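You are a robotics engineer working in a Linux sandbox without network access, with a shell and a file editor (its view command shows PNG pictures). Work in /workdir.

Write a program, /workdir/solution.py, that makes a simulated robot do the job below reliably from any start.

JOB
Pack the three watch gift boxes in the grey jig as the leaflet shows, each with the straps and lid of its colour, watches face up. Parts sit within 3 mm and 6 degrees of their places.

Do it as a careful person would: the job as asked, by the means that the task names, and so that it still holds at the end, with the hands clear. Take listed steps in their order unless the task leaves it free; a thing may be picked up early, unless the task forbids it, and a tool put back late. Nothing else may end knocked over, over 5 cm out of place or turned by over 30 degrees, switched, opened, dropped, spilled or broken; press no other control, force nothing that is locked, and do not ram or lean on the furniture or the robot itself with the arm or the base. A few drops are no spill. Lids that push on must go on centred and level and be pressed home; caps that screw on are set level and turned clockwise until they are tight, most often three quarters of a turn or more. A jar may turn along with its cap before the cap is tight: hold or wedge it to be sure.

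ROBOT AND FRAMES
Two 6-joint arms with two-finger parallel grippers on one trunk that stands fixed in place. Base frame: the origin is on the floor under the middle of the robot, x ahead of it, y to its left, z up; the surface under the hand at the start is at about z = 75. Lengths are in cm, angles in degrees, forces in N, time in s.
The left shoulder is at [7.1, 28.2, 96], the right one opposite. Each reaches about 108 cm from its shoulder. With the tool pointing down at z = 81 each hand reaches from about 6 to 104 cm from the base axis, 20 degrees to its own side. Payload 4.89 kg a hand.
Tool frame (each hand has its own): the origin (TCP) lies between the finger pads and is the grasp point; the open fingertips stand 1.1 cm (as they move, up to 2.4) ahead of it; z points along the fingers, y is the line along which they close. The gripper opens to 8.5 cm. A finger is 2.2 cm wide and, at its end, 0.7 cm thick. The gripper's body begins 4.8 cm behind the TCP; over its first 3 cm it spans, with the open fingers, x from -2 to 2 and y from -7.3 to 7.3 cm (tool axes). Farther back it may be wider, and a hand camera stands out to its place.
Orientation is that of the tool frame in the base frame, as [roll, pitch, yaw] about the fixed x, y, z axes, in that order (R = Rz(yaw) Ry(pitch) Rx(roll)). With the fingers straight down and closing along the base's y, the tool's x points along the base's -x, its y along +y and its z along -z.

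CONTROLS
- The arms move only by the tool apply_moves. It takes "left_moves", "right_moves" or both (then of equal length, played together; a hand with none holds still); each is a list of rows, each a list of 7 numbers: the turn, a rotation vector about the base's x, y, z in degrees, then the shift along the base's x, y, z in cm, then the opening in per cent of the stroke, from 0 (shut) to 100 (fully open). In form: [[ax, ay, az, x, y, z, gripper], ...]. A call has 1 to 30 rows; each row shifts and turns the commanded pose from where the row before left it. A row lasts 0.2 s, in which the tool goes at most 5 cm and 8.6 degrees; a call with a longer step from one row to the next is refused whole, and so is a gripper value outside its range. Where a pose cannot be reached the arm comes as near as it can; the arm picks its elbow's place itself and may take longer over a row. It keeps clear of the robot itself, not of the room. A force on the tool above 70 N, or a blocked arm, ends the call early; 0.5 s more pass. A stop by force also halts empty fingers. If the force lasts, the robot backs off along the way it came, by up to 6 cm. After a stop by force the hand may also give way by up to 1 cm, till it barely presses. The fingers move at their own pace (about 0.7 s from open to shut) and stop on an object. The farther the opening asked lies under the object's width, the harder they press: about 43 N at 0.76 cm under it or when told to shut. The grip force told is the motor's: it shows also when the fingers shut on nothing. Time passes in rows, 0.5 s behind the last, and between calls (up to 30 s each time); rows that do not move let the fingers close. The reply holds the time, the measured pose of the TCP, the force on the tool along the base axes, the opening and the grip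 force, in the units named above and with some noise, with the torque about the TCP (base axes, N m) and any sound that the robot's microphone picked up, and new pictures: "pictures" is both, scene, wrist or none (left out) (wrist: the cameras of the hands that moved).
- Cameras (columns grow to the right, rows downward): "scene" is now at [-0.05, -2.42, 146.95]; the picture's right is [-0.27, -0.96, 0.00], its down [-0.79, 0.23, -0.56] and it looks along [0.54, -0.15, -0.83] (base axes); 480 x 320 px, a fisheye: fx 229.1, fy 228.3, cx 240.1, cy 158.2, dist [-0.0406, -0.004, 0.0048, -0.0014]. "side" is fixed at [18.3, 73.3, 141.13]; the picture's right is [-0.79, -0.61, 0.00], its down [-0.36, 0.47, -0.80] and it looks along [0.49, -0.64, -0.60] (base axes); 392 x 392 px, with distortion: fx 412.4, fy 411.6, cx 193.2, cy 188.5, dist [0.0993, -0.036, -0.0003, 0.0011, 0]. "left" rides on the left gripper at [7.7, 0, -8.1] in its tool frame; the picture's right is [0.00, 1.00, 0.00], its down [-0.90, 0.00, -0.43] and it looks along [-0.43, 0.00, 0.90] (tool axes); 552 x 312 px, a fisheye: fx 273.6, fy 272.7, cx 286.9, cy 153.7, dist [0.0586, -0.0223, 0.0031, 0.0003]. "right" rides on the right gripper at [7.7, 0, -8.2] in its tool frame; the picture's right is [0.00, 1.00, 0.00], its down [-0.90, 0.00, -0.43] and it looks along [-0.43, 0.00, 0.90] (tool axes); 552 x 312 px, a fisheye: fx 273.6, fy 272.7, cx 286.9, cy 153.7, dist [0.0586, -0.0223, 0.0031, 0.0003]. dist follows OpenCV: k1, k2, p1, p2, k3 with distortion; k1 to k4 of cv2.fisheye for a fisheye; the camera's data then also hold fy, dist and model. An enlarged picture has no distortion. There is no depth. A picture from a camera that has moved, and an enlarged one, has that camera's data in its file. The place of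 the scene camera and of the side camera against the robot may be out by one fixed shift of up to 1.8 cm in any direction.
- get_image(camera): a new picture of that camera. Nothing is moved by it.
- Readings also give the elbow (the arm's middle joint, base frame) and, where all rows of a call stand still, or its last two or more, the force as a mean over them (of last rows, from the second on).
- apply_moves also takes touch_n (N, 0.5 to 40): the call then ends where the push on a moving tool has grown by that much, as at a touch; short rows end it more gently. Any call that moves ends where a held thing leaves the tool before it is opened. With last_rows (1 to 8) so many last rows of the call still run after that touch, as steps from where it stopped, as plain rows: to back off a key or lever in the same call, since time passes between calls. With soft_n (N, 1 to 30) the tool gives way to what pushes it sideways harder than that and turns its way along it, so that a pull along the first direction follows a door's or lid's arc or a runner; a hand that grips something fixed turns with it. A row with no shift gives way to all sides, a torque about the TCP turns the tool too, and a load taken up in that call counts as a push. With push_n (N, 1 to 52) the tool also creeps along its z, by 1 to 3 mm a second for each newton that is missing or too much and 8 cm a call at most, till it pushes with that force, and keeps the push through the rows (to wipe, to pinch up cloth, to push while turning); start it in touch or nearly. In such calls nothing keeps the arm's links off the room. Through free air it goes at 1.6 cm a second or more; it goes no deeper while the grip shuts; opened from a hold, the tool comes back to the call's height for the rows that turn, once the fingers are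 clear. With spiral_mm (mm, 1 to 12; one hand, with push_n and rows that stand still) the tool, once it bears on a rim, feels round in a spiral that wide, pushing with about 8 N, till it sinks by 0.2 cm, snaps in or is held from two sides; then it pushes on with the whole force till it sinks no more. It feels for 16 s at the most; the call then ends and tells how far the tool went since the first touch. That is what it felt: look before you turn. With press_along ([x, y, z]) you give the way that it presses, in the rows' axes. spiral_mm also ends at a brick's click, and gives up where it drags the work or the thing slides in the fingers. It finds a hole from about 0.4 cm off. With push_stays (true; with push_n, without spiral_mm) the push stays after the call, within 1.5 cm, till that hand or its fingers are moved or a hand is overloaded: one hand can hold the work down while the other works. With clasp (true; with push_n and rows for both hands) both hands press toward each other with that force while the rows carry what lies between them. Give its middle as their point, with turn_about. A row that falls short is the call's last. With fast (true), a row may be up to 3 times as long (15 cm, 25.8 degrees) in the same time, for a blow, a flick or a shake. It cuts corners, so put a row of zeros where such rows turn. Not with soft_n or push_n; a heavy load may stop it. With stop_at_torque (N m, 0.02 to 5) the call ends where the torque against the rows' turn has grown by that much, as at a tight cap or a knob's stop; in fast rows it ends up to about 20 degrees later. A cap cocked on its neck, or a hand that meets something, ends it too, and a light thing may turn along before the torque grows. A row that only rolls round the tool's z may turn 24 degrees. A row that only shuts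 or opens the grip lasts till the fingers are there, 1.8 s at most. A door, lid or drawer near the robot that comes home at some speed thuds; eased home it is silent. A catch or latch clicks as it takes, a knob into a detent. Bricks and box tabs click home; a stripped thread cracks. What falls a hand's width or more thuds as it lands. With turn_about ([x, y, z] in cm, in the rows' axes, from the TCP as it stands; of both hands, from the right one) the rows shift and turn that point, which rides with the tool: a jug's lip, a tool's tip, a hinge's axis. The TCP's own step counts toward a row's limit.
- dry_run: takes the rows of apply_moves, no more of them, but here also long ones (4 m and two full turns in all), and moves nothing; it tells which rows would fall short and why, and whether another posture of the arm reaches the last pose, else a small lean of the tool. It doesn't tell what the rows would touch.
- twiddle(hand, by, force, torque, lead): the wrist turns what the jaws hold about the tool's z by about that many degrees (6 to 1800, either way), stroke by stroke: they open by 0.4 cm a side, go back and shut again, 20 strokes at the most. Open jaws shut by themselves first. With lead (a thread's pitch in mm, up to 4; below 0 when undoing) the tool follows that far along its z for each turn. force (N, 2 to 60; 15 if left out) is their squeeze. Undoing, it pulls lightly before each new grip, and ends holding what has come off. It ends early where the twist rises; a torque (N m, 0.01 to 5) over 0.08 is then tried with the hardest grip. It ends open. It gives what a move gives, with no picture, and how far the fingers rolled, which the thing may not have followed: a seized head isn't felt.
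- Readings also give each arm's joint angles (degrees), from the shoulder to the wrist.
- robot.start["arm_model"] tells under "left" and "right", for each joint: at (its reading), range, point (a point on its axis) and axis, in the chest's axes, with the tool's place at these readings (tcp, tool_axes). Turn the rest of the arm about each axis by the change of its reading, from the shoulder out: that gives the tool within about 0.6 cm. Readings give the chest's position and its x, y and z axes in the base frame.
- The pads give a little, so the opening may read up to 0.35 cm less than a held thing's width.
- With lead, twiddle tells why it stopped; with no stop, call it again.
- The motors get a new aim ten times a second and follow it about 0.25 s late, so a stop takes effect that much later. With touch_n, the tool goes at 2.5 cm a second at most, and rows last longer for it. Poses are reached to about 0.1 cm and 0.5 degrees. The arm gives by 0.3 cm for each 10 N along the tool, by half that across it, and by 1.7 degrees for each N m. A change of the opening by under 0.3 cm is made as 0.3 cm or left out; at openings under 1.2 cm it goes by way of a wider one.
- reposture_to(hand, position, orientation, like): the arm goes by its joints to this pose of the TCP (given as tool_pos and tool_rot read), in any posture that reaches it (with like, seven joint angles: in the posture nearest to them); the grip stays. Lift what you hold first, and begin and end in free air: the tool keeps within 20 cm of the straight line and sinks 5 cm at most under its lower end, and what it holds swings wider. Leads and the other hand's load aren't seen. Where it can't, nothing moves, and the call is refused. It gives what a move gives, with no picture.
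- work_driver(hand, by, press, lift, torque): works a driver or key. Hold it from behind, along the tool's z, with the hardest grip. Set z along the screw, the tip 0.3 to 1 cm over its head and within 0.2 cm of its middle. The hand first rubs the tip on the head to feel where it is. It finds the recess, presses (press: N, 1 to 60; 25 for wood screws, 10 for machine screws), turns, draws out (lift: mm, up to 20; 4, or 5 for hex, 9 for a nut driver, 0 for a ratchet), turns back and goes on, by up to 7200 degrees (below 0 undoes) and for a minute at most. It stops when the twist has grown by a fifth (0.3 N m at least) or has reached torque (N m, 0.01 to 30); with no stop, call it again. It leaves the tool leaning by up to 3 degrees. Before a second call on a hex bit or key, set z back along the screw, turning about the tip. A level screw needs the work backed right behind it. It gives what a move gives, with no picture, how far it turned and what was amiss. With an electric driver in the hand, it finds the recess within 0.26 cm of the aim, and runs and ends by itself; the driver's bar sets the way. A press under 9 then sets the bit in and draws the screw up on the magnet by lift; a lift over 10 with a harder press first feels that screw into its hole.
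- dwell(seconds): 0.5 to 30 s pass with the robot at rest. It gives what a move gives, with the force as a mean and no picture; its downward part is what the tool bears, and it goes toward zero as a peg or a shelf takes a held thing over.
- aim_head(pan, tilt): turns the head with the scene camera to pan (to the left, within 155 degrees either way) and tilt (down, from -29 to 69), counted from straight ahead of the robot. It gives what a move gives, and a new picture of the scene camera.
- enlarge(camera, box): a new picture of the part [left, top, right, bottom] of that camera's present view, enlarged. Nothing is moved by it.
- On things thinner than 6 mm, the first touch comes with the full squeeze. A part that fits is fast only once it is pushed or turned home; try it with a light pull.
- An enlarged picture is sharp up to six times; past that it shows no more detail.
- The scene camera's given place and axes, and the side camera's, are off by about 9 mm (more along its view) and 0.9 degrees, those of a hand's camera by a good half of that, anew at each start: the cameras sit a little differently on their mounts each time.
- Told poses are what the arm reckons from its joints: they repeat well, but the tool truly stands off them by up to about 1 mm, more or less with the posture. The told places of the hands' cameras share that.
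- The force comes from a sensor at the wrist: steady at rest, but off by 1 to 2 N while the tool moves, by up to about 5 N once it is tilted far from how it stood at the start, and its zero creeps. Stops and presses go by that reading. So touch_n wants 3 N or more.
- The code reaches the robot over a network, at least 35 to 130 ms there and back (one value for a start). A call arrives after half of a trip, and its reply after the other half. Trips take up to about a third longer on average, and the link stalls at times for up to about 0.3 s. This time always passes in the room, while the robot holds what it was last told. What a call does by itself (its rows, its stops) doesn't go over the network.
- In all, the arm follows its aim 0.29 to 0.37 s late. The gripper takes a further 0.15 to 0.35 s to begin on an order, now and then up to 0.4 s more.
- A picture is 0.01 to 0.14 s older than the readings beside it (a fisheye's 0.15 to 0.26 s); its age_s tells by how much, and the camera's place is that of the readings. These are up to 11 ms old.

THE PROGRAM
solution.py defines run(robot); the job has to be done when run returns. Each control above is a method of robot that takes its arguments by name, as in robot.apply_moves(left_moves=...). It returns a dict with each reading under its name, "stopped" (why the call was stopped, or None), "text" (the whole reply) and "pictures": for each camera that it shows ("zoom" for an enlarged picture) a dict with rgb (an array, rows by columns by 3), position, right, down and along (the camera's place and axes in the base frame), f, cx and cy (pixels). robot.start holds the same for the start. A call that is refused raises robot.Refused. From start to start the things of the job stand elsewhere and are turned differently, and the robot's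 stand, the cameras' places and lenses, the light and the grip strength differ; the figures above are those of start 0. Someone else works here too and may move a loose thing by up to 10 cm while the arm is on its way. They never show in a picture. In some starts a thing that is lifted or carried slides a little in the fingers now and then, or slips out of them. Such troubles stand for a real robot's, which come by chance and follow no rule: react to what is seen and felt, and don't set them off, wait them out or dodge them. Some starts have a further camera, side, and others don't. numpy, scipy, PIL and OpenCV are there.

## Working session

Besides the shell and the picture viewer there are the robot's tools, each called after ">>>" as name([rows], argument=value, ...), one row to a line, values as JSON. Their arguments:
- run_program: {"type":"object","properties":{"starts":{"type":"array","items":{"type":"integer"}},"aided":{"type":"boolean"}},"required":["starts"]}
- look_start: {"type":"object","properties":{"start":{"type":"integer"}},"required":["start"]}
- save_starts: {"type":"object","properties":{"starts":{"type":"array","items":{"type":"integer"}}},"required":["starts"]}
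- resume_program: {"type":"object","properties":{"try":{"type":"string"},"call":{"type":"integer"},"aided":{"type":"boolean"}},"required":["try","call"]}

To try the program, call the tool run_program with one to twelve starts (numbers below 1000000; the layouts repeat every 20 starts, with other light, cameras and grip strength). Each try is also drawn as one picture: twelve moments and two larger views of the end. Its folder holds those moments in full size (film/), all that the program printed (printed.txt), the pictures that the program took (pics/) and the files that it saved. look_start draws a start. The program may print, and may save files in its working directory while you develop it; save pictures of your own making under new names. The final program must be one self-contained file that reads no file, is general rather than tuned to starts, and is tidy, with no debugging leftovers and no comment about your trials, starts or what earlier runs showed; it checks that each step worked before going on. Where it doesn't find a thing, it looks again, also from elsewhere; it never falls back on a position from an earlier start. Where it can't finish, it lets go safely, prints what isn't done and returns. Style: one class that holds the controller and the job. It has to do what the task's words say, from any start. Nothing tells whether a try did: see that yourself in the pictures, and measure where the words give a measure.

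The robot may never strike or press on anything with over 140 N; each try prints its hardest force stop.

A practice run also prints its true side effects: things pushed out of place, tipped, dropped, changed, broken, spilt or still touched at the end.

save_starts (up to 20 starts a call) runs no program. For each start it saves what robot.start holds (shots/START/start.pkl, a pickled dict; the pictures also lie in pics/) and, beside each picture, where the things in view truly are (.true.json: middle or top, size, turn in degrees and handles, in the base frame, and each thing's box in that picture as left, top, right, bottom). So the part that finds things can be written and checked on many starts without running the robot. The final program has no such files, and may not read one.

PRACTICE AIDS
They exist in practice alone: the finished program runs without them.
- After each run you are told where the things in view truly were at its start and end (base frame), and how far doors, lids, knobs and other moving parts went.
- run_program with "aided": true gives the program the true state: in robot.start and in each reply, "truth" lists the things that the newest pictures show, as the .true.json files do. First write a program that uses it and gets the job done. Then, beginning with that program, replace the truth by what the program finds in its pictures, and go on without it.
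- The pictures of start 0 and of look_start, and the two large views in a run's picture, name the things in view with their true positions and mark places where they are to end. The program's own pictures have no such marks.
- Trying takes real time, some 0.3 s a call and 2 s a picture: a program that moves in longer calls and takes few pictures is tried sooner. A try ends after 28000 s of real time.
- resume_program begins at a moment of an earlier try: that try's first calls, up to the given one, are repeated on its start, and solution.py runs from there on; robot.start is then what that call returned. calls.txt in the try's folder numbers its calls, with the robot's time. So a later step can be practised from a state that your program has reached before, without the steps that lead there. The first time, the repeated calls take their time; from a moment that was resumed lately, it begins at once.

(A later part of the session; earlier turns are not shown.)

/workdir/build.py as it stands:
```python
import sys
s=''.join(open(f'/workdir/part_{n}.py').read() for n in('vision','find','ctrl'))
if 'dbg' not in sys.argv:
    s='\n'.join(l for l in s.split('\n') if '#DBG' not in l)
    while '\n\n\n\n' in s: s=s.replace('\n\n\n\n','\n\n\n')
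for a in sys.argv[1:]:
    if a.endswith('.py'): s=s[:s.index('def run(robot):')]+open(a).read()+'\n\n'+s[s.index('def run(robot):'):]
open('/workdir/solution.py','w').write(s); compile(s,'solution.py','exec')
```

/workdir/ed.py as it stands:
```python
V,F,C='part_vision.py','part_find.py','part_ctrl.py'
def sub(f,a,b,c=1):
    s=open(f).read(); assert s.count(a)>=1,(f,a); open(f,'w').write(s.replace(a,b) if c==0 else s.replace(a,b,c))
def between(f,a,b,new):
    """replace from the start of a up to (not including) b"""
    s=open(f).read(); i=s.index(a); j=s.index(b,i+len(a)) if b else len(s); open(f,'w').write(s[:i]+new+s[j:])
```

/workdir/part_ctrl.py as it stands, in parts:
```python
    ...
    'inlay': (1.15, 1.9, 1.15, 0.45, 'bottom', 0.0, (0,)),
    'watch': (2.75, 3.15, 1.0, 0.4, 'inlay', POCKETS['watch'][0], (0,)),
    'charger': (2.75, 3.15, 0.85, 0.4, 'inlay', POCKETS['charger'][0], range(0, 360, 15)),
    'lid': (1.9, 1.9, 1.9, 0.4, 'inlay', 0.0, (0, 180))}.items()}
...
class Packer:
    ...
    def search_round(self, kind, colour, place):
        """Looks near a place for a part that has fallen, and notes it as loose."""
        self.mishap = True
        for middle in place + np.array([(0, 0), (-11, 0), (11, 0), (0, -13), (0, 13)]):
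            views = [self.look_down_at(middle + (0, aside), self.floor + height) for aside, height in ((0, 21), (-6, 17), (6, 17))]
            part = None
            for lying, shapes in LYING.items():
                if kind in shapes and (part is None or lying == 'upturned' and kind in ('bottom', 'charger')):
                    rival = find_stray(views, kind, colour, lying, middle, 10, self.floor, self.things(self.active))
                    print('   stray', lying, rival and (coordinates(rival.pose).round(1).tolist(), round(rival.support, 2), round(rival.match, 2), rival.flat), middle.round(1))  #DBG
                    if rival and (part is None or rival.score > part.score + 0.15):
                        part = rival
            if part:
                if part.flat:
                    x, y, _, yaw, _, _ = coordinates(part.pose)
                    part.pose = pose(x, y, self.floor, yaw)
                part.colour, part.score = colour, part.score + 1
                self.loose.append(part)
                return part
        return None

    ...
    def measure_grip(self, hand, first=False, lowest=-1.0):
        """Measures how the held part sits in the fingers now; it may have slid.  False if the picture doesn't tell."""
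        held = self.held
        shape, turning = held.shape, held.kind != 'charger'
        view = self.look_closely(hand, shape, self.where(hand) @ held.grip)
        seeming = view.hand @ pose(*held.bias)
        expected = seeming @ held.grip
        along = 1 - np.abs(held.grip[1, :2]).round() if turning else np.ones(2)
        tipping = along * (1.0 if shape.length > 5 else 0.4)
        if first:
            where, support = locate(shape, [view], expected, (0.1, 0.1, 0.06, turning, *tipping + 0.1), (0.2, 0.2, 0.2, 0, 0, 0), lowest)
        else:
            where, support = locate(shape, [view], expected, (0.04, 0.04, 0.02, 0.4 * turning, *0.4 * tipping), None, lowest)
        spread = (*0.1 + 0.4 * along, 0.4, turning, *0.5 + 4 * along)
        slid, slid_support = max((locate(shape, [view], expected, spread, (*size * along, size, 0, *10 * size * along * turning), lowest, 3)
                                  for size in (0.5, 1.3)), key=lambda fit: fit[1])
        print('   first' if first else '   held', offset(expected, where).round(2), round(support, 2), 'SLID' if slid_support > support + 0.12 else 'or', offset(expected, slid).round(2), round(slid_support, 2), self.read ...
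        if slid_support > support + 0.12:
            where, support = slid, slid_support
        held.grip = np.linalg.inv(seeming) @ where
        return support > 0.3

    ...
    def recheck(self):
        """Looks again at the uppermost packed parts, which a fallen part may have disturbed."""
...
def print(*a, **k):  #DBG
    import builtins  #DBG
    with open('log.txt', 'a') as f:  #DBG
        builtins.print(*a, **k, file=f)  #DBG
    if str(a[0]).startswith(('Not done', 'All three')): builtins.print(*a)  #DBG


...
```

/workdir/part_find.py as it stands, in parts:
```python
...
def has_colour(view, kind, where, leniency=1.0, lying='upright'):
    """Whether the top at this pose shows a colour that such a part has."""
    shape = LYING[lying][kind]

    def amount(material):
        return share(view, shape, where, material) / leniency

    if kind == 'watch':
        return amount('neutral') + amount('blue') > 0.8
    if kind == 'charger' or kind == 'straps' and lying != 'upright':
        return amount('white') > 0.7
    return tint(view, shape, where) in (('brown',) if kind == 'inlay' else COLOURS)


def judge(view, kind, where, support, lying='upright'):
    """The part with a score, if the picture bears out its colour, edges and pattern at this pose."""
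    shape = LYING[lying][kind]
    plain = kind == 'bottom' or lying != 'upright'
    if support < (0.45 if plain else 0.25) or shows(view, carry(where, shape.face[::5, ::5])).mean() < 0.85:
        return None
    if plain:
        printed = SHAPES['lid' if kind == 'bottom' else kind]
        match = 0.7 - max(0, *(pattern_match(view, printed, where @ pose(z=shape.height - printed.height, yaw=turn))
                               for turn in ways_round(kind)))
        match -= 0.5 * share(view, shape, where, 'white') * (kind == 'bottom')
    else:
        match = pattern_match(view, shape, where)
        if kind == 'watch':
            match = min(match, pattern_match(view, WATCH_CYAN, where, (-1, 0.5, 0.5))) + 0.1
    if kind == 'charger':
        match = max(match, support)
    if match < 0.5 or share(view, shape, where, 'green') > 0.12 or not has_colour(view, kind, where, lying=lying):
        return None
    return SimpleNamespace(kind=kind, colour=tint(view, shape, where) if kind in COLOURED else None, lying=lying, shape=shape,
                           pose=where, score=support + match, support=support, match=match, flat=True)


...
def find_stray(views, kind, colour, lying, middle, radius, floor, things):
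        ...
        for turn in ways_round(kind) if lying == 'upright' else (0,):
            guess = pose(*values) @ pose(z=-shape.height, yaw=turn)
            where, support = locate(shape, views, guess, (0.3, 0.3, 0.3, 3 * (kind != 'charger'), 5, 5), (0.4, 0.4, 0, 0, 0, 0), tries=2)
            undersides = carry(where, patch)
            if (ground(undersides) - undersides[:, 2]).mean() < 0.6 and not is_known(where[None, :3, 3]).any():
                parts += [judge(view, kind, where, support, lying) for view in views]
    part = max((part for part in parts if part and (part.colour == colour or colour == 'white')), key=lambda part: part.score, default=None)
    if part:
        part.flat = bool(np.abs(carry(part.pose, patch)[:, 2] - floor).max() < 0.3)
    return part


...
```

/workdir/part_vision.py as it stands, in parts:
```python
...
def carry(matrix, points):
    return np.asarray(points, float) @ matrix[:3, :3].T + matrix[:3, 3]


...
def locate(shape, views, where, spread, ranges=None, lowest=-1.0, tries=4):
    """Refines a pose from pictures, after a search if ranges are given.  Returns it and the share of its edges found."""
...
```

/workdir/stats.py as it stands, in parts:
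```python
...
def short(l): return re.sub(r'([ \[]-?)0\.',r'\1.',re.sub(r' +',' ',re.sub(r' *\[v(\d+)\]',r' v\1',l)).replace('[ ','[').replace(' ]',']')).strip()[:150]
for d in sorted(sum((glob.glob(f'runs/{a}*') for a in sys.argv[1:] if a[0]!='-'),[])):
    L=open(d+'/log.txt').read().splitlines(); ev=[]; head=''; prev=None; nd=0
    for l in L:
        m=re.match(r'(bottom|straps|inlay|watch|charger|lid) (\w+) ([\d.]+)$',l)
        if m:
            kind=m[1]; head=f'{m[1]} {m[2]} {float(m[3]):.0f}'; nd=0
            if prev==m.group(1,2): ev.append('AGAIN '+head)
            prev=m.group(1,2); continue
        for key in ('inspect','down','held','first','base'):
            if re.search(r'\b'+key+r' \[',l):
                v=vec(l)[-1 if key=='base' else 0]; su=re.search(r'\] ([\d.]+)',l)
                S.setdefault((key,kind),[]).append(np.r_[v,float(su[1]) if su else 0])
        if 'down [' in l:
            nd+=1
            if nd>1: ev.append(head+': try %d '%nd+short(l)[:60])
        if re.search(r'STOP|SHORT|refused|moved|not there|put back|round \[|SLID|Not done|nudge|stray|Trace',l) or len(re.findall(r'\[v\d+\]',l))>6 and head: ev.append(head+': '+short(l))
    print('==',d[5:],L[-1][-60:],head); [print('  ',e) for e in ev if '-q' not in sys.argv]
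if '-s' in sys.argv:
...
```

```bash
cd /workdir && python3 stats.py 021 -s | cut -c1-190
```

```text
== 021_start208 Not done: the lid of the blue box charger blue 2098
   watch pink 456: try 2 down [.05 .02 .26 -.1 .24 .09] short .23 False [.5, .4, .0] 
   watch blue 500: STOP stopped in row 18 (left hand): the held thing left the tool; the commanded pose is now the measured one [53.99, -4.83, 82.68] 2.88 .0 527.0
   watch blue 500: v110 v111 v112 stray upright ([53.3, -2.1, 74.9, -97.4, .3, 8.3], .8, .99, True) [53. -1.3]
   AGAIN watch blue 540
   charger black 604: put back at [53.3 -2.1 77.2 -7.4 -1.1 .] 3
   charger black 604: v140 v141 v142 stray upright ([53.3, -2.0, 75.0, -145.6, 3.2, 2.2], .55, .55, True) [53.2 -2.]
   charger black 604: stray upturned ([53.3, -2.1, 75.3, 22.1, .7, -4.1], .58, .7, False) [53.2 -2.]
   AGAIN charger black 644
   charger black 644: put back at [48.9 -39.4 77.5 75. .1 -.1] 110
   charger black 644: v146 v147 v148 stray upright ([49.0, -39.3, 75.0, -58.9, -2.3, 3.8], .54, .54, True) [49. -39.4]
   charger black 644: stray upturned ([49.0, -39.4, 75.3, -176.8, 1.9, 5.0], .58, .7, False) [49. -39.4]
   AGAIN charger black 691
   charger black 691: put back at [48.9 -39.5 77.5 60. -.4 -.2] 105
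   charger black 691: v152 v153 v154 stray upright ([49.1, -39.5, 74.9, -62.4, -3.5, 3.1], .54, .54, True) [49. -39.5]
   charger black 691: stray upturned ([49.1, -39.5, 75.3, 15.7, -1.8, -5.2], .57, .7, False) [49. -39.5]
   AGAIN charger black 736
   charger black 736: put back at [48.9 -39.5 77.4 75. -. -.1] 102
   charger black 736: v158 v159 v160 stray upright ([49.0, -39.4, 74.9, 42.7, -2.1, -4.9], .54, .54, True) [48.9 -39.5]
   charger black 736: stray upturned ([48.9, -39.4, 75.2, -41.0, -5.4, -1.2], .56, .68, False) [48.9 -39.5]
   AGAIN charger black 778
   charger black 778: put back at [48.9 -39.5 77.5 75.1 -.4 -.2] 102
   charger black 778: v164 v165 v166 stray upright ([49.1, -39.4, 75.0, 43.8, -1.5, -3.6], .54, .54, True) [49. -39.4]
   charger black 778: stray upturned ([49.0, -39.4, 75.3, 40.2, 1.7, -4.4], .56, .7, False) [49. -39.4]
   AGAIN charger black 824
   charger black 824: put back at [48.9 -39.5 77.5 75.1 -.3 .1] 102
   charger black 824: v170 v171 v172 stray upright ([48.9, -39.4, 74.9, 34.0, -3.2, -4.1], .53, .53, True) [48.9 -39.5]
   charger black 824: stray upturned ([48.9, -39.4, 75.3, -164.0, -.7, 6.5], .56, .7, False) [48.9 -39.5]
   AGAIN charger black 866
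   charger black 866: put back at [48.9 -39.6 77.4 74.8 -.4 -.2] 102
   charger black 866: v176 v177 v178 stray upright ([49.0, -39.4, 75.0, 137.1, 3.3, -2.2], .53, .53, True) [49. -39.5]
   charger black 866: stray upturned ([49.0, -39.4, 75.3, -5.1, -1.4, -4.6], .56, .7, False) [49. -39.5]
   AGAIN charger black 912
   charger black 912: put back at [48.9 -39.4 77.5 59.8 -.4 -.7] 105
   charger black 912: v182 v183 v184 stray upright ([48.9, -39.4, 74.9, -131.7, 2.0, 4.2], .54, .54, True) [48.9 -39.5]
   charger black 912: stray upturned ([48.9, -39.4, 75.2, 158.7, 3.5, 3.6], .57, .7, False) [48.9 -39.5]
   AGAIN charger black 954
   charger black 954: put back at [48.9 -39.4 77.4 75.1 -.1 -.1] 102
   charger black 954: v188 v189 v190 stray upright ([49.1, -39.4, 75.0, -89.2, -3.7, 8.5], .53, .53, True) [49. -39.4]
   charger black 954: stray upturned ([49.1, -39.4, 75.3, -11.4, -12.2, -4.8], .57, .7, False) [49. -39.4]
   AGAIN charger black 996
   charger black 996: v193 first [.01 .06 -.05 . .86 .6] .35 SLID [-.55 -.08 .52 -. -.99 5.33] .48 20.2
   charger black 996: put back at False 0
   charger black 996: v194 v195 v196 stray upright ([49.0, -39.5, 75.0, 148.9, 4.4, -2.4], .55, .55, True) [48.4 -39.2]
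   charger black 996: stray upturned ([49.0, -39.6, 75.3, 13.8, -2.1, -4.6], .58, .7, False) [48.4 -39.2]
   AGAIN charger black 1029
   charger black 1029: put back at [48.9 -39.5 77.5 74.9 -.2 -.1] 102
   charger black 1029: v200 v201 v202 stray upright ([49.0, -39.4, 75.0, 44.0, -2.4, -4.1], .54, .54, True) [48.9 -39.5]
   charger black 1029: stray upturned ([48.9, -39.4, 75.3, 18.6, -.4, -6.4], .58, .7, False) [48.9 -39.5]
   AGAIN charger black 1074
   charger black 1074: put back at [48.9 -39.5 77.5 74.9 -.2 -.2] 102
   charger black 1074: v206 v207 v208 stray upright ([48.9, -39.4, 75.0, 45.4, -1.5, -3.8], .54, .54, True) [48.9 -39.5]
   charger black 1074: stray upturned ([48.9, -39.5, 75.3, -7.1, -1.3, -4.2], .57, .7, False) [48.9 -39.5]
   charger pink 1120: put back at [48.9 -39.5 77.5 59.8 -.5 -.5] 105
   charger pink 1120: v212 v213 v214 stray upright ([49.1, -39.4, 75.0, 28.5, -3.5, -3.7], .54, .54, True) [49. -39.5]
   charger pink 1120: stray upturned ([49.1, -39.5, 75.3, 18.6, -1.0, -6.0], .57, .7, False) [49. -39.5]
   AGAIN charger pink 1165
   charger pink 1165: put back at [48.9 -39.4 77.6 75.2 -.4 -.3] 102
   charger pink 1165: v218 v219 v220 stray upright ([49.0, -39.5, 75.0, -90.5, -1.5, 4.3], .54, .54, True) [49. -39.6]
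   charger pink 1165: stray upturned ([49.0, -39.5, 75.3, -135.2, -.9, 4.1], .57, .7, False) [49. -39.6]
   AGAIN charger pink 1211
   charger pink 1211: put back at [48.9 -39.5 77.5 75. -.4 -.1] 102
   charger pink 1211: v224 v225 v226 stray upright ([49.0, -39.4, 75.0, 46.2, -2.2, -3.3], .54, .54, True) [49. -39.5]
   charger pink 1211: stray upturned ([49.0, -39.4, 75.3, 37.6, 1.5, -3.9], .57, .7, False) [49. -39.5]
   AGAIN charger pink 1253
   charger pink 1253: put back at [48.9 -39.5 77.5 74.8 -.4 .1] 103
   charger pink 1253: v230 v231 v232 stray upright ([49.1, -39.5, 75.0, -56.2, -3.7, 3.1], .54, .54, True) [49. -39.6]
   charger pink 1253: stray upturned ([49.0, -39.5, 75.3, 14.4, -1.1, -6.6], .58, .7, False) [49. -39.6]
   AGAIN charger pink 1294
   charger pink 1294: put back at [48.9 -39.4 77.5 74.8 -.2 -.3] 102
   charger pink 1294: v236 v237 v238 stray upright ([49.1, -39.4, 75.0, 23.4, -3.8, -3.4], .54, .54, True) [49. -39.5]
   charger pink 1294: stray upturned ([49.0, -39.4, 75.3, 70.9, 3.7, -6.2], .57, .7, False) [49. -39.5]
   AGAIN charger pink 1339
   charger pink 1339: put back at [48.9 -39.5 77.6 74.8 -.5 -.1] 102
   charger pink 1339: v242 v243 v244 stray upright ([49.0, -39.4, 75.0, -145.7, 2.9, 3.5], .55, .55, True) [48.9 -39.5]
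   charger pink 1339: stray upturned ([49.0, -39.4, 75.3, -145.6, -.4, 4.5], .57, .7, False) [48.9 -39.5]
   AGAIN charger pink 1384
   charger pink 1384: put back at [48.9 -39.5 77.5 60.2 -.3 -.3] 105
   charger pink 1384: v248 v249 v250 stray upright ([49.0, -39.4, 75.0, -49.2, -3.6, 2.4], .55, .55, True) [48.9 -39.5]
   charger pink 1384: stray upturned ([49.0, -39.4, 75.3, -142.6, .0, 4.0], .57, .7, False) [48.9 -39.5]
   AGAIN charger pink 1424
   charger pink 1424: put back at [48.9 -39.5 77.5 60. .1 -.1] 105
   charger pink 1424: v254 v255 v256 stray upright ([49.0, -39.4, 75.0, -8.2, -4.5, .4], .55, .55, True) [48.9 -39.5]
   charger pink 1424: stray upturned ([49.0, -39.5, 75.3, -145.2, -.0, 4.6], .58, .7, False) [48.9 -39.5]
   AGAIN charger pink 1468
   charger pink 1468: put back at [48.9 -39.5 77.6 60. -.6 -.2] 105
   charger pink 1468: v260 v261 v262 stray upright ([49.1, -39.4, 75.0, 128.0, 3.7, -3.1], .54, .54, True) [49. -39.5]
   charger pink 1468: stray upturned ([49.1, -39.4, 75.3, -171.1, 1.9, 6.0], .58, .7, False) [49. -39.5]
   AGAIN charger pink 1508
   charger pink 1508: put back at [48.9 -39.5 77.5 75.1 -.1 -.2] 102
   charger pink 1508: v266 v267 v268 stray upright ([49.0, -39.4, 75.0, 131.2, 3.1, -2.6], .54, .54, True) [49. -39.5]
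   charger pink 1508: stray upturned ([48.9, -39.4, 75.3, .2, -1.8, -5.1], .57, .7, False) [49. -39.5]
   AGAIN charger pink 1550
   charger pink 1550: put back at [48.9 -39.5 77.6 60.2 -.5 -.3] 105
   charger pink 1550: v272 v273 v274 stray upright ([49.0, -39.4, 74.9, -12.2, -3.9, -.9], .53, .53, True) [48.9 -39.5]
   charger pink 1550: stray upturned ([48.9, -39.4, 75.2, 4.3, 1.1, -4.7], .56, .7, False) [48.9 -39.5]
   AGAIN charger pink 1595
   charger pink 1595: put back at [48.9 -39.5 77.5 60. -.4 -.4] 105
   charger pink 1595: v278 v279 v280 stray upright ([49.1, -39.5, 75.0, 3.8, -5.0, -2.4], .54, .54, True) [49. -39.5]
   charger pink 1595: stray upturned ([49.1, -39.5, 75.3, -34.0, -5.3, -2.4], .56, .7, False) [49. -39.5]
   charger blue 1635: put back at [48.9 -39.5 77.5 60.1 -.4 -.2] 105
   charger blue 1635: v284 v285 v286 stray upright ([49.0, -39.4, 74.9, -85.0, -2.1, 4.2], .55, .55, True) [48.9 -39.5]
   charger blue 1635: stray upturned ([49.0, -39.4, 75.3, 11.4, -1.1, -5.6], .57, .7, False) [48.9 -39.5]
   AGAIN charger blue 1679
   charger blue 1679: put back at [48.9 -39.5 77.4 74.8 -.3 -.1] 102
   charger blue 1679: v290 v291 v292 stray upright ([48.9, -39.4, 75.0, -92.0, -.7, 4.3], .55, .55, True) [48.9 -39.5]
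   charger blue 1679: stray upturned ([48.9, -39.4, 75.3, -152.9, .4, 4.1], .58, .7, False) [48.9 -39.5]
   AGAIN charger blue 1724
   charger blue 1724: put back at [48.9 -39.5 77.5 59.8 -. .3] 105
   charger blue 1724: STOP stopped in row 7 (right hand): the held thing left the tool; the commanded pose is now the measured one [48.86, -39.35, 80.97] 2.49 .1 1745.6
   charger blue 1724: v296 v297 v298 stray upright ([49.0, -39.3, 75.0, 46.0, -2.9, -3.6], .55, .55, True) [48.8 -39.4]
   charger blue 1724: stray upturned ([48.9, -39.3, 75.3, -168.1, 1.6, 4.6], .58, .7, False) [48.8 -39.4]
   AGAIN charger blue 1757
   charger blue 1757: put back at [48.9 -39.5 77.4 74.9 -.3 .1] 102
   charger blue 1757: v302 v303 v304 stray upright ([49.0, -39.4, 75.0, 135.5, 4.6, -2.4], .54, .54, True) [48.9 -39.5]
   charger blue 1757: stray upturned ([49.0, -39.4, 75.3, 146.4, 5.6, 1.9], .57, .7, False) [48.9 -39.5]
   AGAIN charger blue 1802
   charger blue 1802: put back at [48.9 -39.5 77.5 60. -.4 -.1] 105
   charger blue 1802: v308 v309 v310 stray upright ([49.0, -39.4, 75.0, 118.0, 1.9, -3.3], .54, .54, True) [48.9 -39.5]
   charger blue 1802: stray upturned ([49.0, -39.5, 75.3, -141.4, -1.3, 4.7], .57, .7, False) [48.9 -39.5]
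   AGAIN charger blue 1846
   charger blue 1846: put back at [48.9 -39.6 77.5 75. -.4 .1] 102
   charger blue 1846: v314 v315 v316 stray upright ([49.0, -39.3, 75.0, -140.1, 2.9, 2.9], .54, .54, True) [48.9 -39.5]
   charger blue 1846: stray upturned ([49.0, -39.4, 75.3, -35.8, -4.1, -1.7], .57, .7, False) [48.9 -39.5]
   AGAIN charger blue 1887
   charger blue 1887: put back at [48.9 -39.5 77.6 60.1 -.3 -.2] 105
   charger blue 1887: v320 v321 v322 stray upright ([49.0, -39.4, 74.9, -6.3, -3.9, .2], .54, .54, True) [49. -39.5]
   charger blue 1887: stray upturned ([49.0, -39.4, 75.3, -2.1, -2.0, -5.3], .57, .7, False) [49. -39.5]
   AGAIN charger blue 1927
   charger blue 1927: put back at [48.9 -39.4 77.6 60.1 -.8 -.3] 105
   charger blue 1927: v326 v327 v328 stray upright ([49.0, -39.4, 75.0, -1.4, -4.7, .8], .54, .54, True) [49. -39.5]
   charger blue 1927: stray upturned ([49.0, -39.4, 75.4, 16.6, -.9, -6.7], .57, .66, False) [49. -39.5]
   AGAIN charger blue 1971
   charger blue 1971: put back at [48.9 -39.5 77.5 74.9 -.1 -.1] 102
   charger blue 1971: v332 v333 v334 stray upright ([49.1, -39.4, 75.0, 129.9, 2.8, -3.1], .53, .53, True) [49. -39.5]
   charger blue 1971: stray upturned ([49.0, -39.4, 75.3, -5.4, -1.5, -4.9], .57, .69, False) [49. -39.5]
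   AGAIN charger blue 2012
   charger blue 2012: put back at [48.9 -39.4 77.5 60.2 -.1 -.5] 105
   charger blue 2012: v338 v339 v340 stray upright ([49.0, -39.5, 75.0, 30.9, -2.9, -3.2], .54, .54, True) [49. -39.5]
   charger blue 2012: stray upturned ([49.0, -39.5, 75.3, 38.0, 1.9, -4.3], .57, .7, False) [49. -39.5]
   AGAIN charger blue 2052
   charger blue 2052: put back at [48.9 -39.5 77.5 75.1 -.3 -.1] 102
   charger blue 2052: v344 v345 v346 stray upright ([49.0, -39.4, 75.0, 139.9, 4.0, -1.8], .54, .54, True) [49. -39.5]
   charger blue 2052: stray upturned ([49.0, -39.4, 75.3, -178.7, 2.5, 3.7], .57, .7, False) [49. -39.5]
   AGAIN charger blue 2098
   charger blue 2098: put back at [48.9 -39.5 77.4 59.8 -.1 -.1] 105
   charger blue 2098: v350 v351 v352 stray upright ([49.0, -39.4, 75.0, 39.4, -3.1, -3.0], .54, .54, True) [49. -39.5]
   charger blue 2098: stray upturned ([49.0, -39.4, 75.3, -5.6, -2.7, -5.2], .57, .7, False) [49. -39.5]
   charger blue 2098: Not done: the charger of the black box
   charger blue 2098: Not done: the charger of the pink box
   charger blue 2098: Not done: the charger of the blue box
   charger blue 2098: Not done: the lid of the black box
   charger blue 2098: Not done: the lid of the pink box
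   charger blue 2098: Not done: the lid of the blue box
== 021_start211 All three boxes are packed. lid blue 1464
   straps black 226: v46 held [.05 .01 -. .05 1.73 .] .39 SLID [. .01 -.51 .14 -.41 .29] .88 11.0
   straps blue 292: v60 held [.07 -. -.05 .21 .51 .] .34 SLID [-. -. -.54 -.01 -.41 .15] .91 11.3
   inlay blue 387: v81 held [-.04 -.05 -.02 -.24 -.67 .] .33 SLID [-. . -.28 -.01 -.04 .04] .74 11.4
   watch blue 472: v108 held [-.1 .04 -.01 .09 -.08 -.] .45 SLID [-.02 . -.35 .03 .63 .02] .88 17.8
   charger black 510: put back at [62.4 18.6 77.2 14.1 -1.2 .2] 3
   charger black 510: v120 v121 v122 stray upright ([62.5, 18.6, 74.9, 61.8, -1.2, -2.7], .88, .97, True) [62.3 18.5]
   charger black 510: stray upturned ([62.6, 18.6, 75.4, 11.2, -36.1, -4.7], .66, .66, False) [62.3 18.5]
   AGAIN charger black 543
   charger black 543: put back at [62.5 18.6 77.2 . -1.2 .] 2
   charger black 543: v128 v129 v130 stray upright ([62.5, 18.6, 75.0, 133.4, 2.1, -2.2], .86, .98, True) [62.3 18.6]
   charger black 543: stray upturned ([62.7, 18.6, 75.5, 4.6, -37.0, -1.7], .64, .64, False) [62.3 18.6]
   AGAIN charger black 586
   charger black 586: put back at [62.6 18.6 77.2 .2 -.7 .4] 2
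   charger black 586: v136 v137 v138 stray upright ([62.6, 18.7, 74.9, 151.2, 2.5, -1.3], .86, .97, True) [62.5 18.7]
   charger black 586: stray upturned ([62.8, 18.7, 75.4, 28.8, -32.9, -16.3], .65, .65, False) [62.5 18.7]
   AGAIN charger black 630
   charger black 630: put back at [62.5 18.7 77.2 -.2 -1.3 .] 2
   charger black 630: v144 v145 v146 stray upright ([62.6, 18.6, 75.0, 34.1, -2.6, -1.3], .85, .97, True) [62.5 18.6]
   charger black 630: stray upturned ([62.8, 18.6, 75.4, -.8, -36.7, .1], .64, .64, False) [62.5 18.6]
   AGAIN charger black 673
   charger black 673: put back at [62.6 18.6 77.2 .1 -1.4 -.4] 2
   charger black 673: v152 v153 v154 stray upright ([62.7, 18.5, 75.0, 127.2, 1.6, -1.9], .85, .97, True) [62.5 18.5]
   charger black 673: stray upturned ([62.6, 18.4, 75.4, 39.3, 19.2, -5.6], .64, .64, False) [62.5 18.5]
   AGAIN charger black 716
   charger black 716: put back at [62.7 18.6 77.2 .2 -.8 .1] 2
   charger black 716: v160 v161 v162 stray upright ([62.9, 18.6, 75.0, 55.7, -1.4, -2.3], .85, .98, True) [62.7 18.5]
   charger black 716: stray upturned ([63.0, 18.5, 75.4, 13.5, -35.0, -9.6], .64, .64, False) [62.7 18.5]
   AGAIN charger black 759
   charger black 759: put back at [62.8 18.6 77.2 . -.9 -.3] 2
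   charger black 759: v168 v169 v170 stray upright ([62.9, 18.6, 75.0, 120.1, .8, -2.2], .84, .98, True) [62.8 18.6]
   charger black 759: stray upturned ([63.1, 18.6, 75.5, -26.8, -33.1, 16.7], .63, .63, False) [62.8 18.6]
   AGAIN charger black 803
   charger black 803: put back at [62.8 18.6 77.2 . -1.1 -.3] 2
   charger black 803: v176 v177 v178 stray upright ([63.1, 18.5, 75.0, 59.1, -1.3, -2.7], .86, .98, True) [62.9 18.5]
   charger black 803: stray upturned ([63.3, 18.5, 75.4, 8.2, -36.5, -3.2], .65, .65, False) [62.9 18.5]
   AGAIN charger black 846
   charger black 846: put back at [63.1 18.6 77.2 . -.9 -.4] 2
   charger black 846: v184 v185 v186 stray upright ([63.2, 18.5, 75.0, -62.5, -1.4, 2.5], .86, .97, True) [63. 18.5]
   charger black 846: stray upturned ([63.3, 18.5, 75.5, -1.2, -36.8, .7], .64, .64, False) [63. 18.5]
   AGAIN charger black 890
   charger pink 954: put back at [55.2 -.5 77.2 -8.3 -.9 .4] 3
   charger pink 954: v218 v219 v220 stray upright ([55.3, -.6, 75.0, 160.3, 3.2, -.9], .87, .98, True) [55.1 -.6]
   charger pink 954: stray upturned ([55.4, -.5, 75.4, 20.8, -35.4, -9.3], .65, .65, False) [55.1 -.6]
   AGAIN charger pink 995
   charger blue 1062: STOP stopped in row 15 (left hand): the held thing left the tool; the commanded pose is now the measured one [61.87, -5.32, 82.73] 2.48 .0 1083.2
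   charger blue 1062: v254 v255 v256 stray upright ([60.3, .7, 75.0, 177.7, 2.7, 1.0], .83, .97, True) [60.8 -2.]
   charger blue 1062: stray upturned ([60.2, .7, 75.3, 66.0, 2.3, 11.5], .64, .64, False) [60.8 -2.]
   AGAIN charger blue 1100
   charger blue 1100: put back at [60.4 .7 77.2 . -1.4 -.] 3
   charger blue 1100: v262 v263 v264 stray upright ([60.4, .7, 75.0, 155.5, 2.2, -1.1], .82, .98, True) [60.3 .7]
   charger blue 1100: stray upturned ([60.6, .7, 75.5, 168.7, 35.4, -6.3], .64, .64, False) [60.3 .7]
   AGAIN charger blue 1142
   charger blue 1142: put back at [60.4 .7 77.2 .1 -1.2 -.3] 3
   charger blue 1142: v270 v271 v272 stray upright ([60.6, .7, 75.0, -167.9, 3.3, .3], .86, .98, True) [60.5 .7]
   charger blue 1142: stray upturned ([60.7, .7, 75.5, -2.9, -36.5, 1.0], .65, .65, False) [60.5 .7]
   AGAIN charger blue 1185
   charger blue 1185: put back at [60.6 .7 77.2 -.2 -1.3 -.1] 3
   charger blue 1185: v278 v279 v280 stray upright ([60.7, .8, 75.0, 140.7, 2.3, -2.4], .86, .98, True) [60.5 .8]
   charger blue 1185: stray upturned ([60.8, .8, 75.5, -178.8, 36.2, -.9], .65, .65, False) [60.5 .8]
   AGAIN charger blue 1227
   charger blue 1227: put back at [60.7 .8 77.2 . -1.3 -.4] 3
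   charger blue 1227: v286 v287 v288 stray upright ([60.8, .9, 75.0, 91.0, -.7, -3.2], .85, .98, True) [60.7 .8]
   charger blue 1227: stray upturned ([61.0, .9, 75.5, 6.5, -35.8, -1.8], .65, .65, False) [60.7 .8]
   AGAIN charger blue 1269
   charger blue 1269: put back at [60.8 .9 77.2 .1 -1.4 -.3] 3
   charger blue 1269: v294 v295 v296 stray upright ([61.0, .9, 75.0, 53.6, -2.9, -2.6], .86, .98, True) [60.8 .9]
   charger blue 1269: stray upturned ([61.1, .9, 75.5, 4.3, -36.5, -1.9], .65, .65, False) [60.8 .9]
   AGAIN charger blue 1312
   charger blue 1312: v300 held [-.1 -. -.04 -. .01 -.01] .6 SLID [-.01 . -.2 -. .28 .14] .8 19.0
   lid black 1390: v334 held [.01 -. .01 -.27 -.05 -.] .11 SLID [.06 .01 -.59 -.79 -.11 .22] .77 11.8
   lid black 1390: v336 held [.01 . .02 -.02 .43 .] .73 SLID [-.09 . .01 . -.06 -.05] .89 12.1
base charger 37 med [0.   0.   0.   0.72] sd [0.02 0.02 0.07] minsup 0.56
base inlay 6 med [0.01 0.   0.01 0.82] sd [0.01 0.02 0.03] minsup 0.76
base lid 3 med [-0.03  0.    0.03  0.8 ] sd [0.01 0.01 0.03] minsup 0.74
base straps 12 med [-0.01 -0.01 -0.03  0.81] sd [0.03 0.02 0.05] minsup 0.73
base watch 16 med [-0.01  0.    0.01  0.73] sd [0.02 0.02 0.04] minsup 0.64
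down bottom 6 med [ 0.02 -0.01 -0.08  0.1  -0.01  0.04  8.35] sd [0.02 0.03 0.06 0.13 0.18 0.1 ] minsup 5.50
down charger 3 med [ 0.02  0.03  0.36  0.02  0.09  0.   17.4 ] sd [0.01 0.04 0.11 0.04 0.08 0.18] minsup 17.00
down inlay 6 med [ 0.03  0.   -0.04  0.11 -0.17 -0.12  8.9 ] sd [0.06 0.03 0.03 0.14 0.16 0.27] minsup 7.30
down lid 3 med [ 0.05  0.01 -0.08 -0.15 -0.07 -0.01 11.9 ] sd [0.06 0.01 0.01 0.04 0.1  0.05] minsup 10.70
down straps 6 med [ 0.   -0.02  1.48 -0.12  0.02  0.04  9.6 ] sd [0.04 0.04 0.24 0.15 0.17 0.14] minsup 7.90
down watch 7 med [ 0.05 -0.02  0.26 -0.1  -0.11  0.1  19.8 ] sd [0.02 0.03 0.12 0.17 0.17 0.13] minsup 17.50
first bottom 6 med [-0.01 -0.01 -0.09  0.15  0.2   0.    0.72] sd [0.03 0.02 0.05 0.25 0.29 0.01] minsup 0.65
first charger 55 med [-0.03 -0.01  0.03  0.    0.23  0.08  0.63] sd [0.05 0.02 0.05 0.   0.55 0.22] minsup 0.35
first inlay 6 med [ 0.04 -0.01 -0.08  0.   -0.43 -0.01  0.78] sd [0.03 0.01 0.03 0.1  0.22 0.02] minsup 0.72
first lid 3 med [ 0.07 -0.05 -0.07  0.51 -0.31 -0.01  0.8 ] sd [0.1  0.04 0.01 0.4  0.3  0.01] minsup 0.76
first straps 6 med [ 0.04 -0.01 -0.07 -0.03 -0.68  0.01  0.91] sd [0.02 0.01 0.02 0.18 0.13 0.02] minsup 0.87
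first watch 7 med [ 0.   -0.01 -0.03  0.06 -0.16  0.01  0.72] sd [0.05 0.01 0.03 0.12 0.33 0.  ] minsup 0.66
held bottom 12 med [-0.01  0.    0.   -0.01  0.02  0.    0.72] sd [0.03 0.   0.01 0.05 0.2  0.  ] minsup 0.63
held charger 22 med [0.   0.   0.   0.   0.03 0.   0.79] sd [0.02 0.   0.01 0.   0.02 0.01] minsup 0.60
held inlay 12 med [ 0.03  0.   -0.01 -0.02 -0.15  0.    0.76] sd [0.02 0.01 0.02 0.1  0.43 0.  ] minsup 0.33
held lid 6 med [ 0.01  0.    0.01 -0.02 -0.02  0.    0.79] sd [0.01 0.   0.01 0.1  0.18 0.  ] minsup 0.11
held straps 12 med [0.   0.   0.01 0.01 0.05 0.   0.88] sd [0.02 0.   0.02 0.06 0.49 0.  ] minsup 0.34
held watch 13 med [ 0.    0.    0.    0.   -0.01  0.    0.85] sd [0.03 0.01 0.01 0.04 0.04 0.  ] minsup 0.45
inspect bottom 6 med [ 0.01 -0.02 -0.03  0.15 -0.2  -0.05  0.76] sd [0.02 0.02 0.02 0.21 0.24 0.09] minsup 0.75
inspect charger 18 med [ 0.04  0.03  0.06  0.   -0.41  0.04  0.71] sd [0.06 0.04 0.08 0.27 0.57 0.29] minsup 0.52
inspect inlay 6 med [-0.01  0.    0.04  0.1   0.07  0.05  0.91] sd [0.05 0.02 0.02 0.14 0.04 0.04] minsup 0.82
inspect lid 3 med [ 0.01  0.03 -0.04 -0.14 -0.16 -0.01  0.9 ] sd [0.07 0.02 0.02 0.03 0.17 0.09] minsup 0.88
inspect straps 6 med [ 0.    0.01 -0.01 -0.12 -0.25  0.11  0.94] sd [0.06 0.04 0.01 0.76 0.05 0.06] minsup 0.89
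inspect watch 9 med [ 0.03 -0.01  0.05  0.03 -0.99  0.44  0.59] sd [0.05 0.01 0.02 0.27 0.21 0.55] minsup 0.55
```

```bash
cd /workdir && python3 - <<'EOF'
from ed import *
sub('stats.py',"[print('  ',e) for e in ev if '-q' not in sys.argv]","[print('  ',e) for e in ev[:40 if '-l' in sys.argv else 16] if '-q' not in sys.argv]; len(ev)>16 and print('   ...',len(ev))")
sub('stats.py',"if prev==m.group(1,2): ev.append('AGAIN '+head)","if prev==m.group(1,2): head='+'+head")
sub('stats.py',"put back|round \\[|SLID|Not done|nudge|stray|Trace","put back|round \\[|Not done:|nudge|stray|Trace|recheck.*XX")
EOF
grep -a -A14 "^charger black 510" runs/021_start211/log.txt | cut -c1-170; grep -a -A16 "^charger black 890" runs/021_start211/log.txt | cut -c1-170;  grep -a -A22 "^watch pink 456" runs/021_start208/log.txt | cut -c1-170
```

```text
charger black 510.5
   [v115]   seen left [54.55  8.98 75.01  0.  ] 0.92 0.94 grasp [ 0. -0.  0.] 3.9 -0.8
   [v116]   grip 2.79 17.5 [-1.0, 0.2, -0.4] bias -0.01
   [v117]   first [-0.09 -0.03  0.11 -0.    1.05 -0.12] 0.84 or [-0.11 -0.04  0.14 -0.    1.41 -0.18] 0.85 17.2
   route []
   [v118]   held [ 0.    0.    0.    0.    0.02 -0.  ] 0.8 or [-0.03 -0.    0.03 -0.    0.37 -0.04] 0.8 17.5
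   [v119]   base [0.   0.01 0.14] 0.68 0.3
   put back at [62.4 18.6 77.2 14.1 -1.2  0.2] 3
   [v120]   [v121]   [v122]   stray upright ([62.5, 18.6, 74.9, 61.8, -1.2, -2.7], 0.88, 0.97, True) [62.3 18.5]
   stray upturned ([62.6, 18.6, 75.4, 11.2, -36.1, -4.7], 0.66, 0.66, False) [62.3 18.5]
charger black 542.8
   [v123]   seen left [62.4  18.59 75.01  0.  ] 0.92 0.92 grasp [-0. -0.  0.] 3.9 -0.8
   [v124]   grip 2.75 17.8 [0.2, 0.0, 0.0] bias 0.0
   [v125]   first [-0.13 -0.04  0.1   0.    1.11  0.16] 0.83 or [-0.15 -0.04  0.11 -0.    1.39  0.22] 0.84 17.1
   route [[-10.0, 10.0]]
```

```bash
cd /workdir && export OMP_NUM_THREADS=1 && cat > e5.py <<'EOF'
from ed import *
sub(C,"'charger': (2.75, 3.15, 0.85, 0.4,","'charger': (2.75, 3.15, 0.8, 0.55,")
sub(C,"'watch': (2.75, 3.15, 1.0, 0.4,","'watch': (2.75, 3.15, 0.95, 0.5,")
between(C,"        tipping = along * (1.0","        spread = (*0.1 + 0.4",'''        play = np.r_[0.1, 0.1, turning * np.r_[0.06, 1.0, along * (1.0 if shape.length > 5 else 0.4) + 0.1]]
        where, support = locate(shape, [view], expected, play if first else 0.4 * play,
                                (0.2, 0.2, 0.2 * turning, 0, 0, 0) if first else None, lowest)
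''')
sub(C,"lying == 'upturned' and kind in ('bottom', 'charger')","kind == 'charger'")
sub(C,"if rival and (part is None or rival.score > part.score + 0.15):","if rival and (part is None or rival.score > part.score + 0.1):")
sub(F,"""        match = max(match, support)
""","""        match = min(match, support) if plain else max(match, support)
""")
sub(F,"""        part.flat = bool(np.abs(carry(part.pose, patch)[:, 2] - floor).max() < 0.3)
""","""        heights = carry(part.pose, patch)[:, 2] - floor
        part.flat = bool(np.abs(heights).max() < 0.3)
        part.score -= min(abs(heights.mean()), 0.4)
""")
EOF
python3 e5.py && python3 build.py dbg
```

```text
(no output)
```

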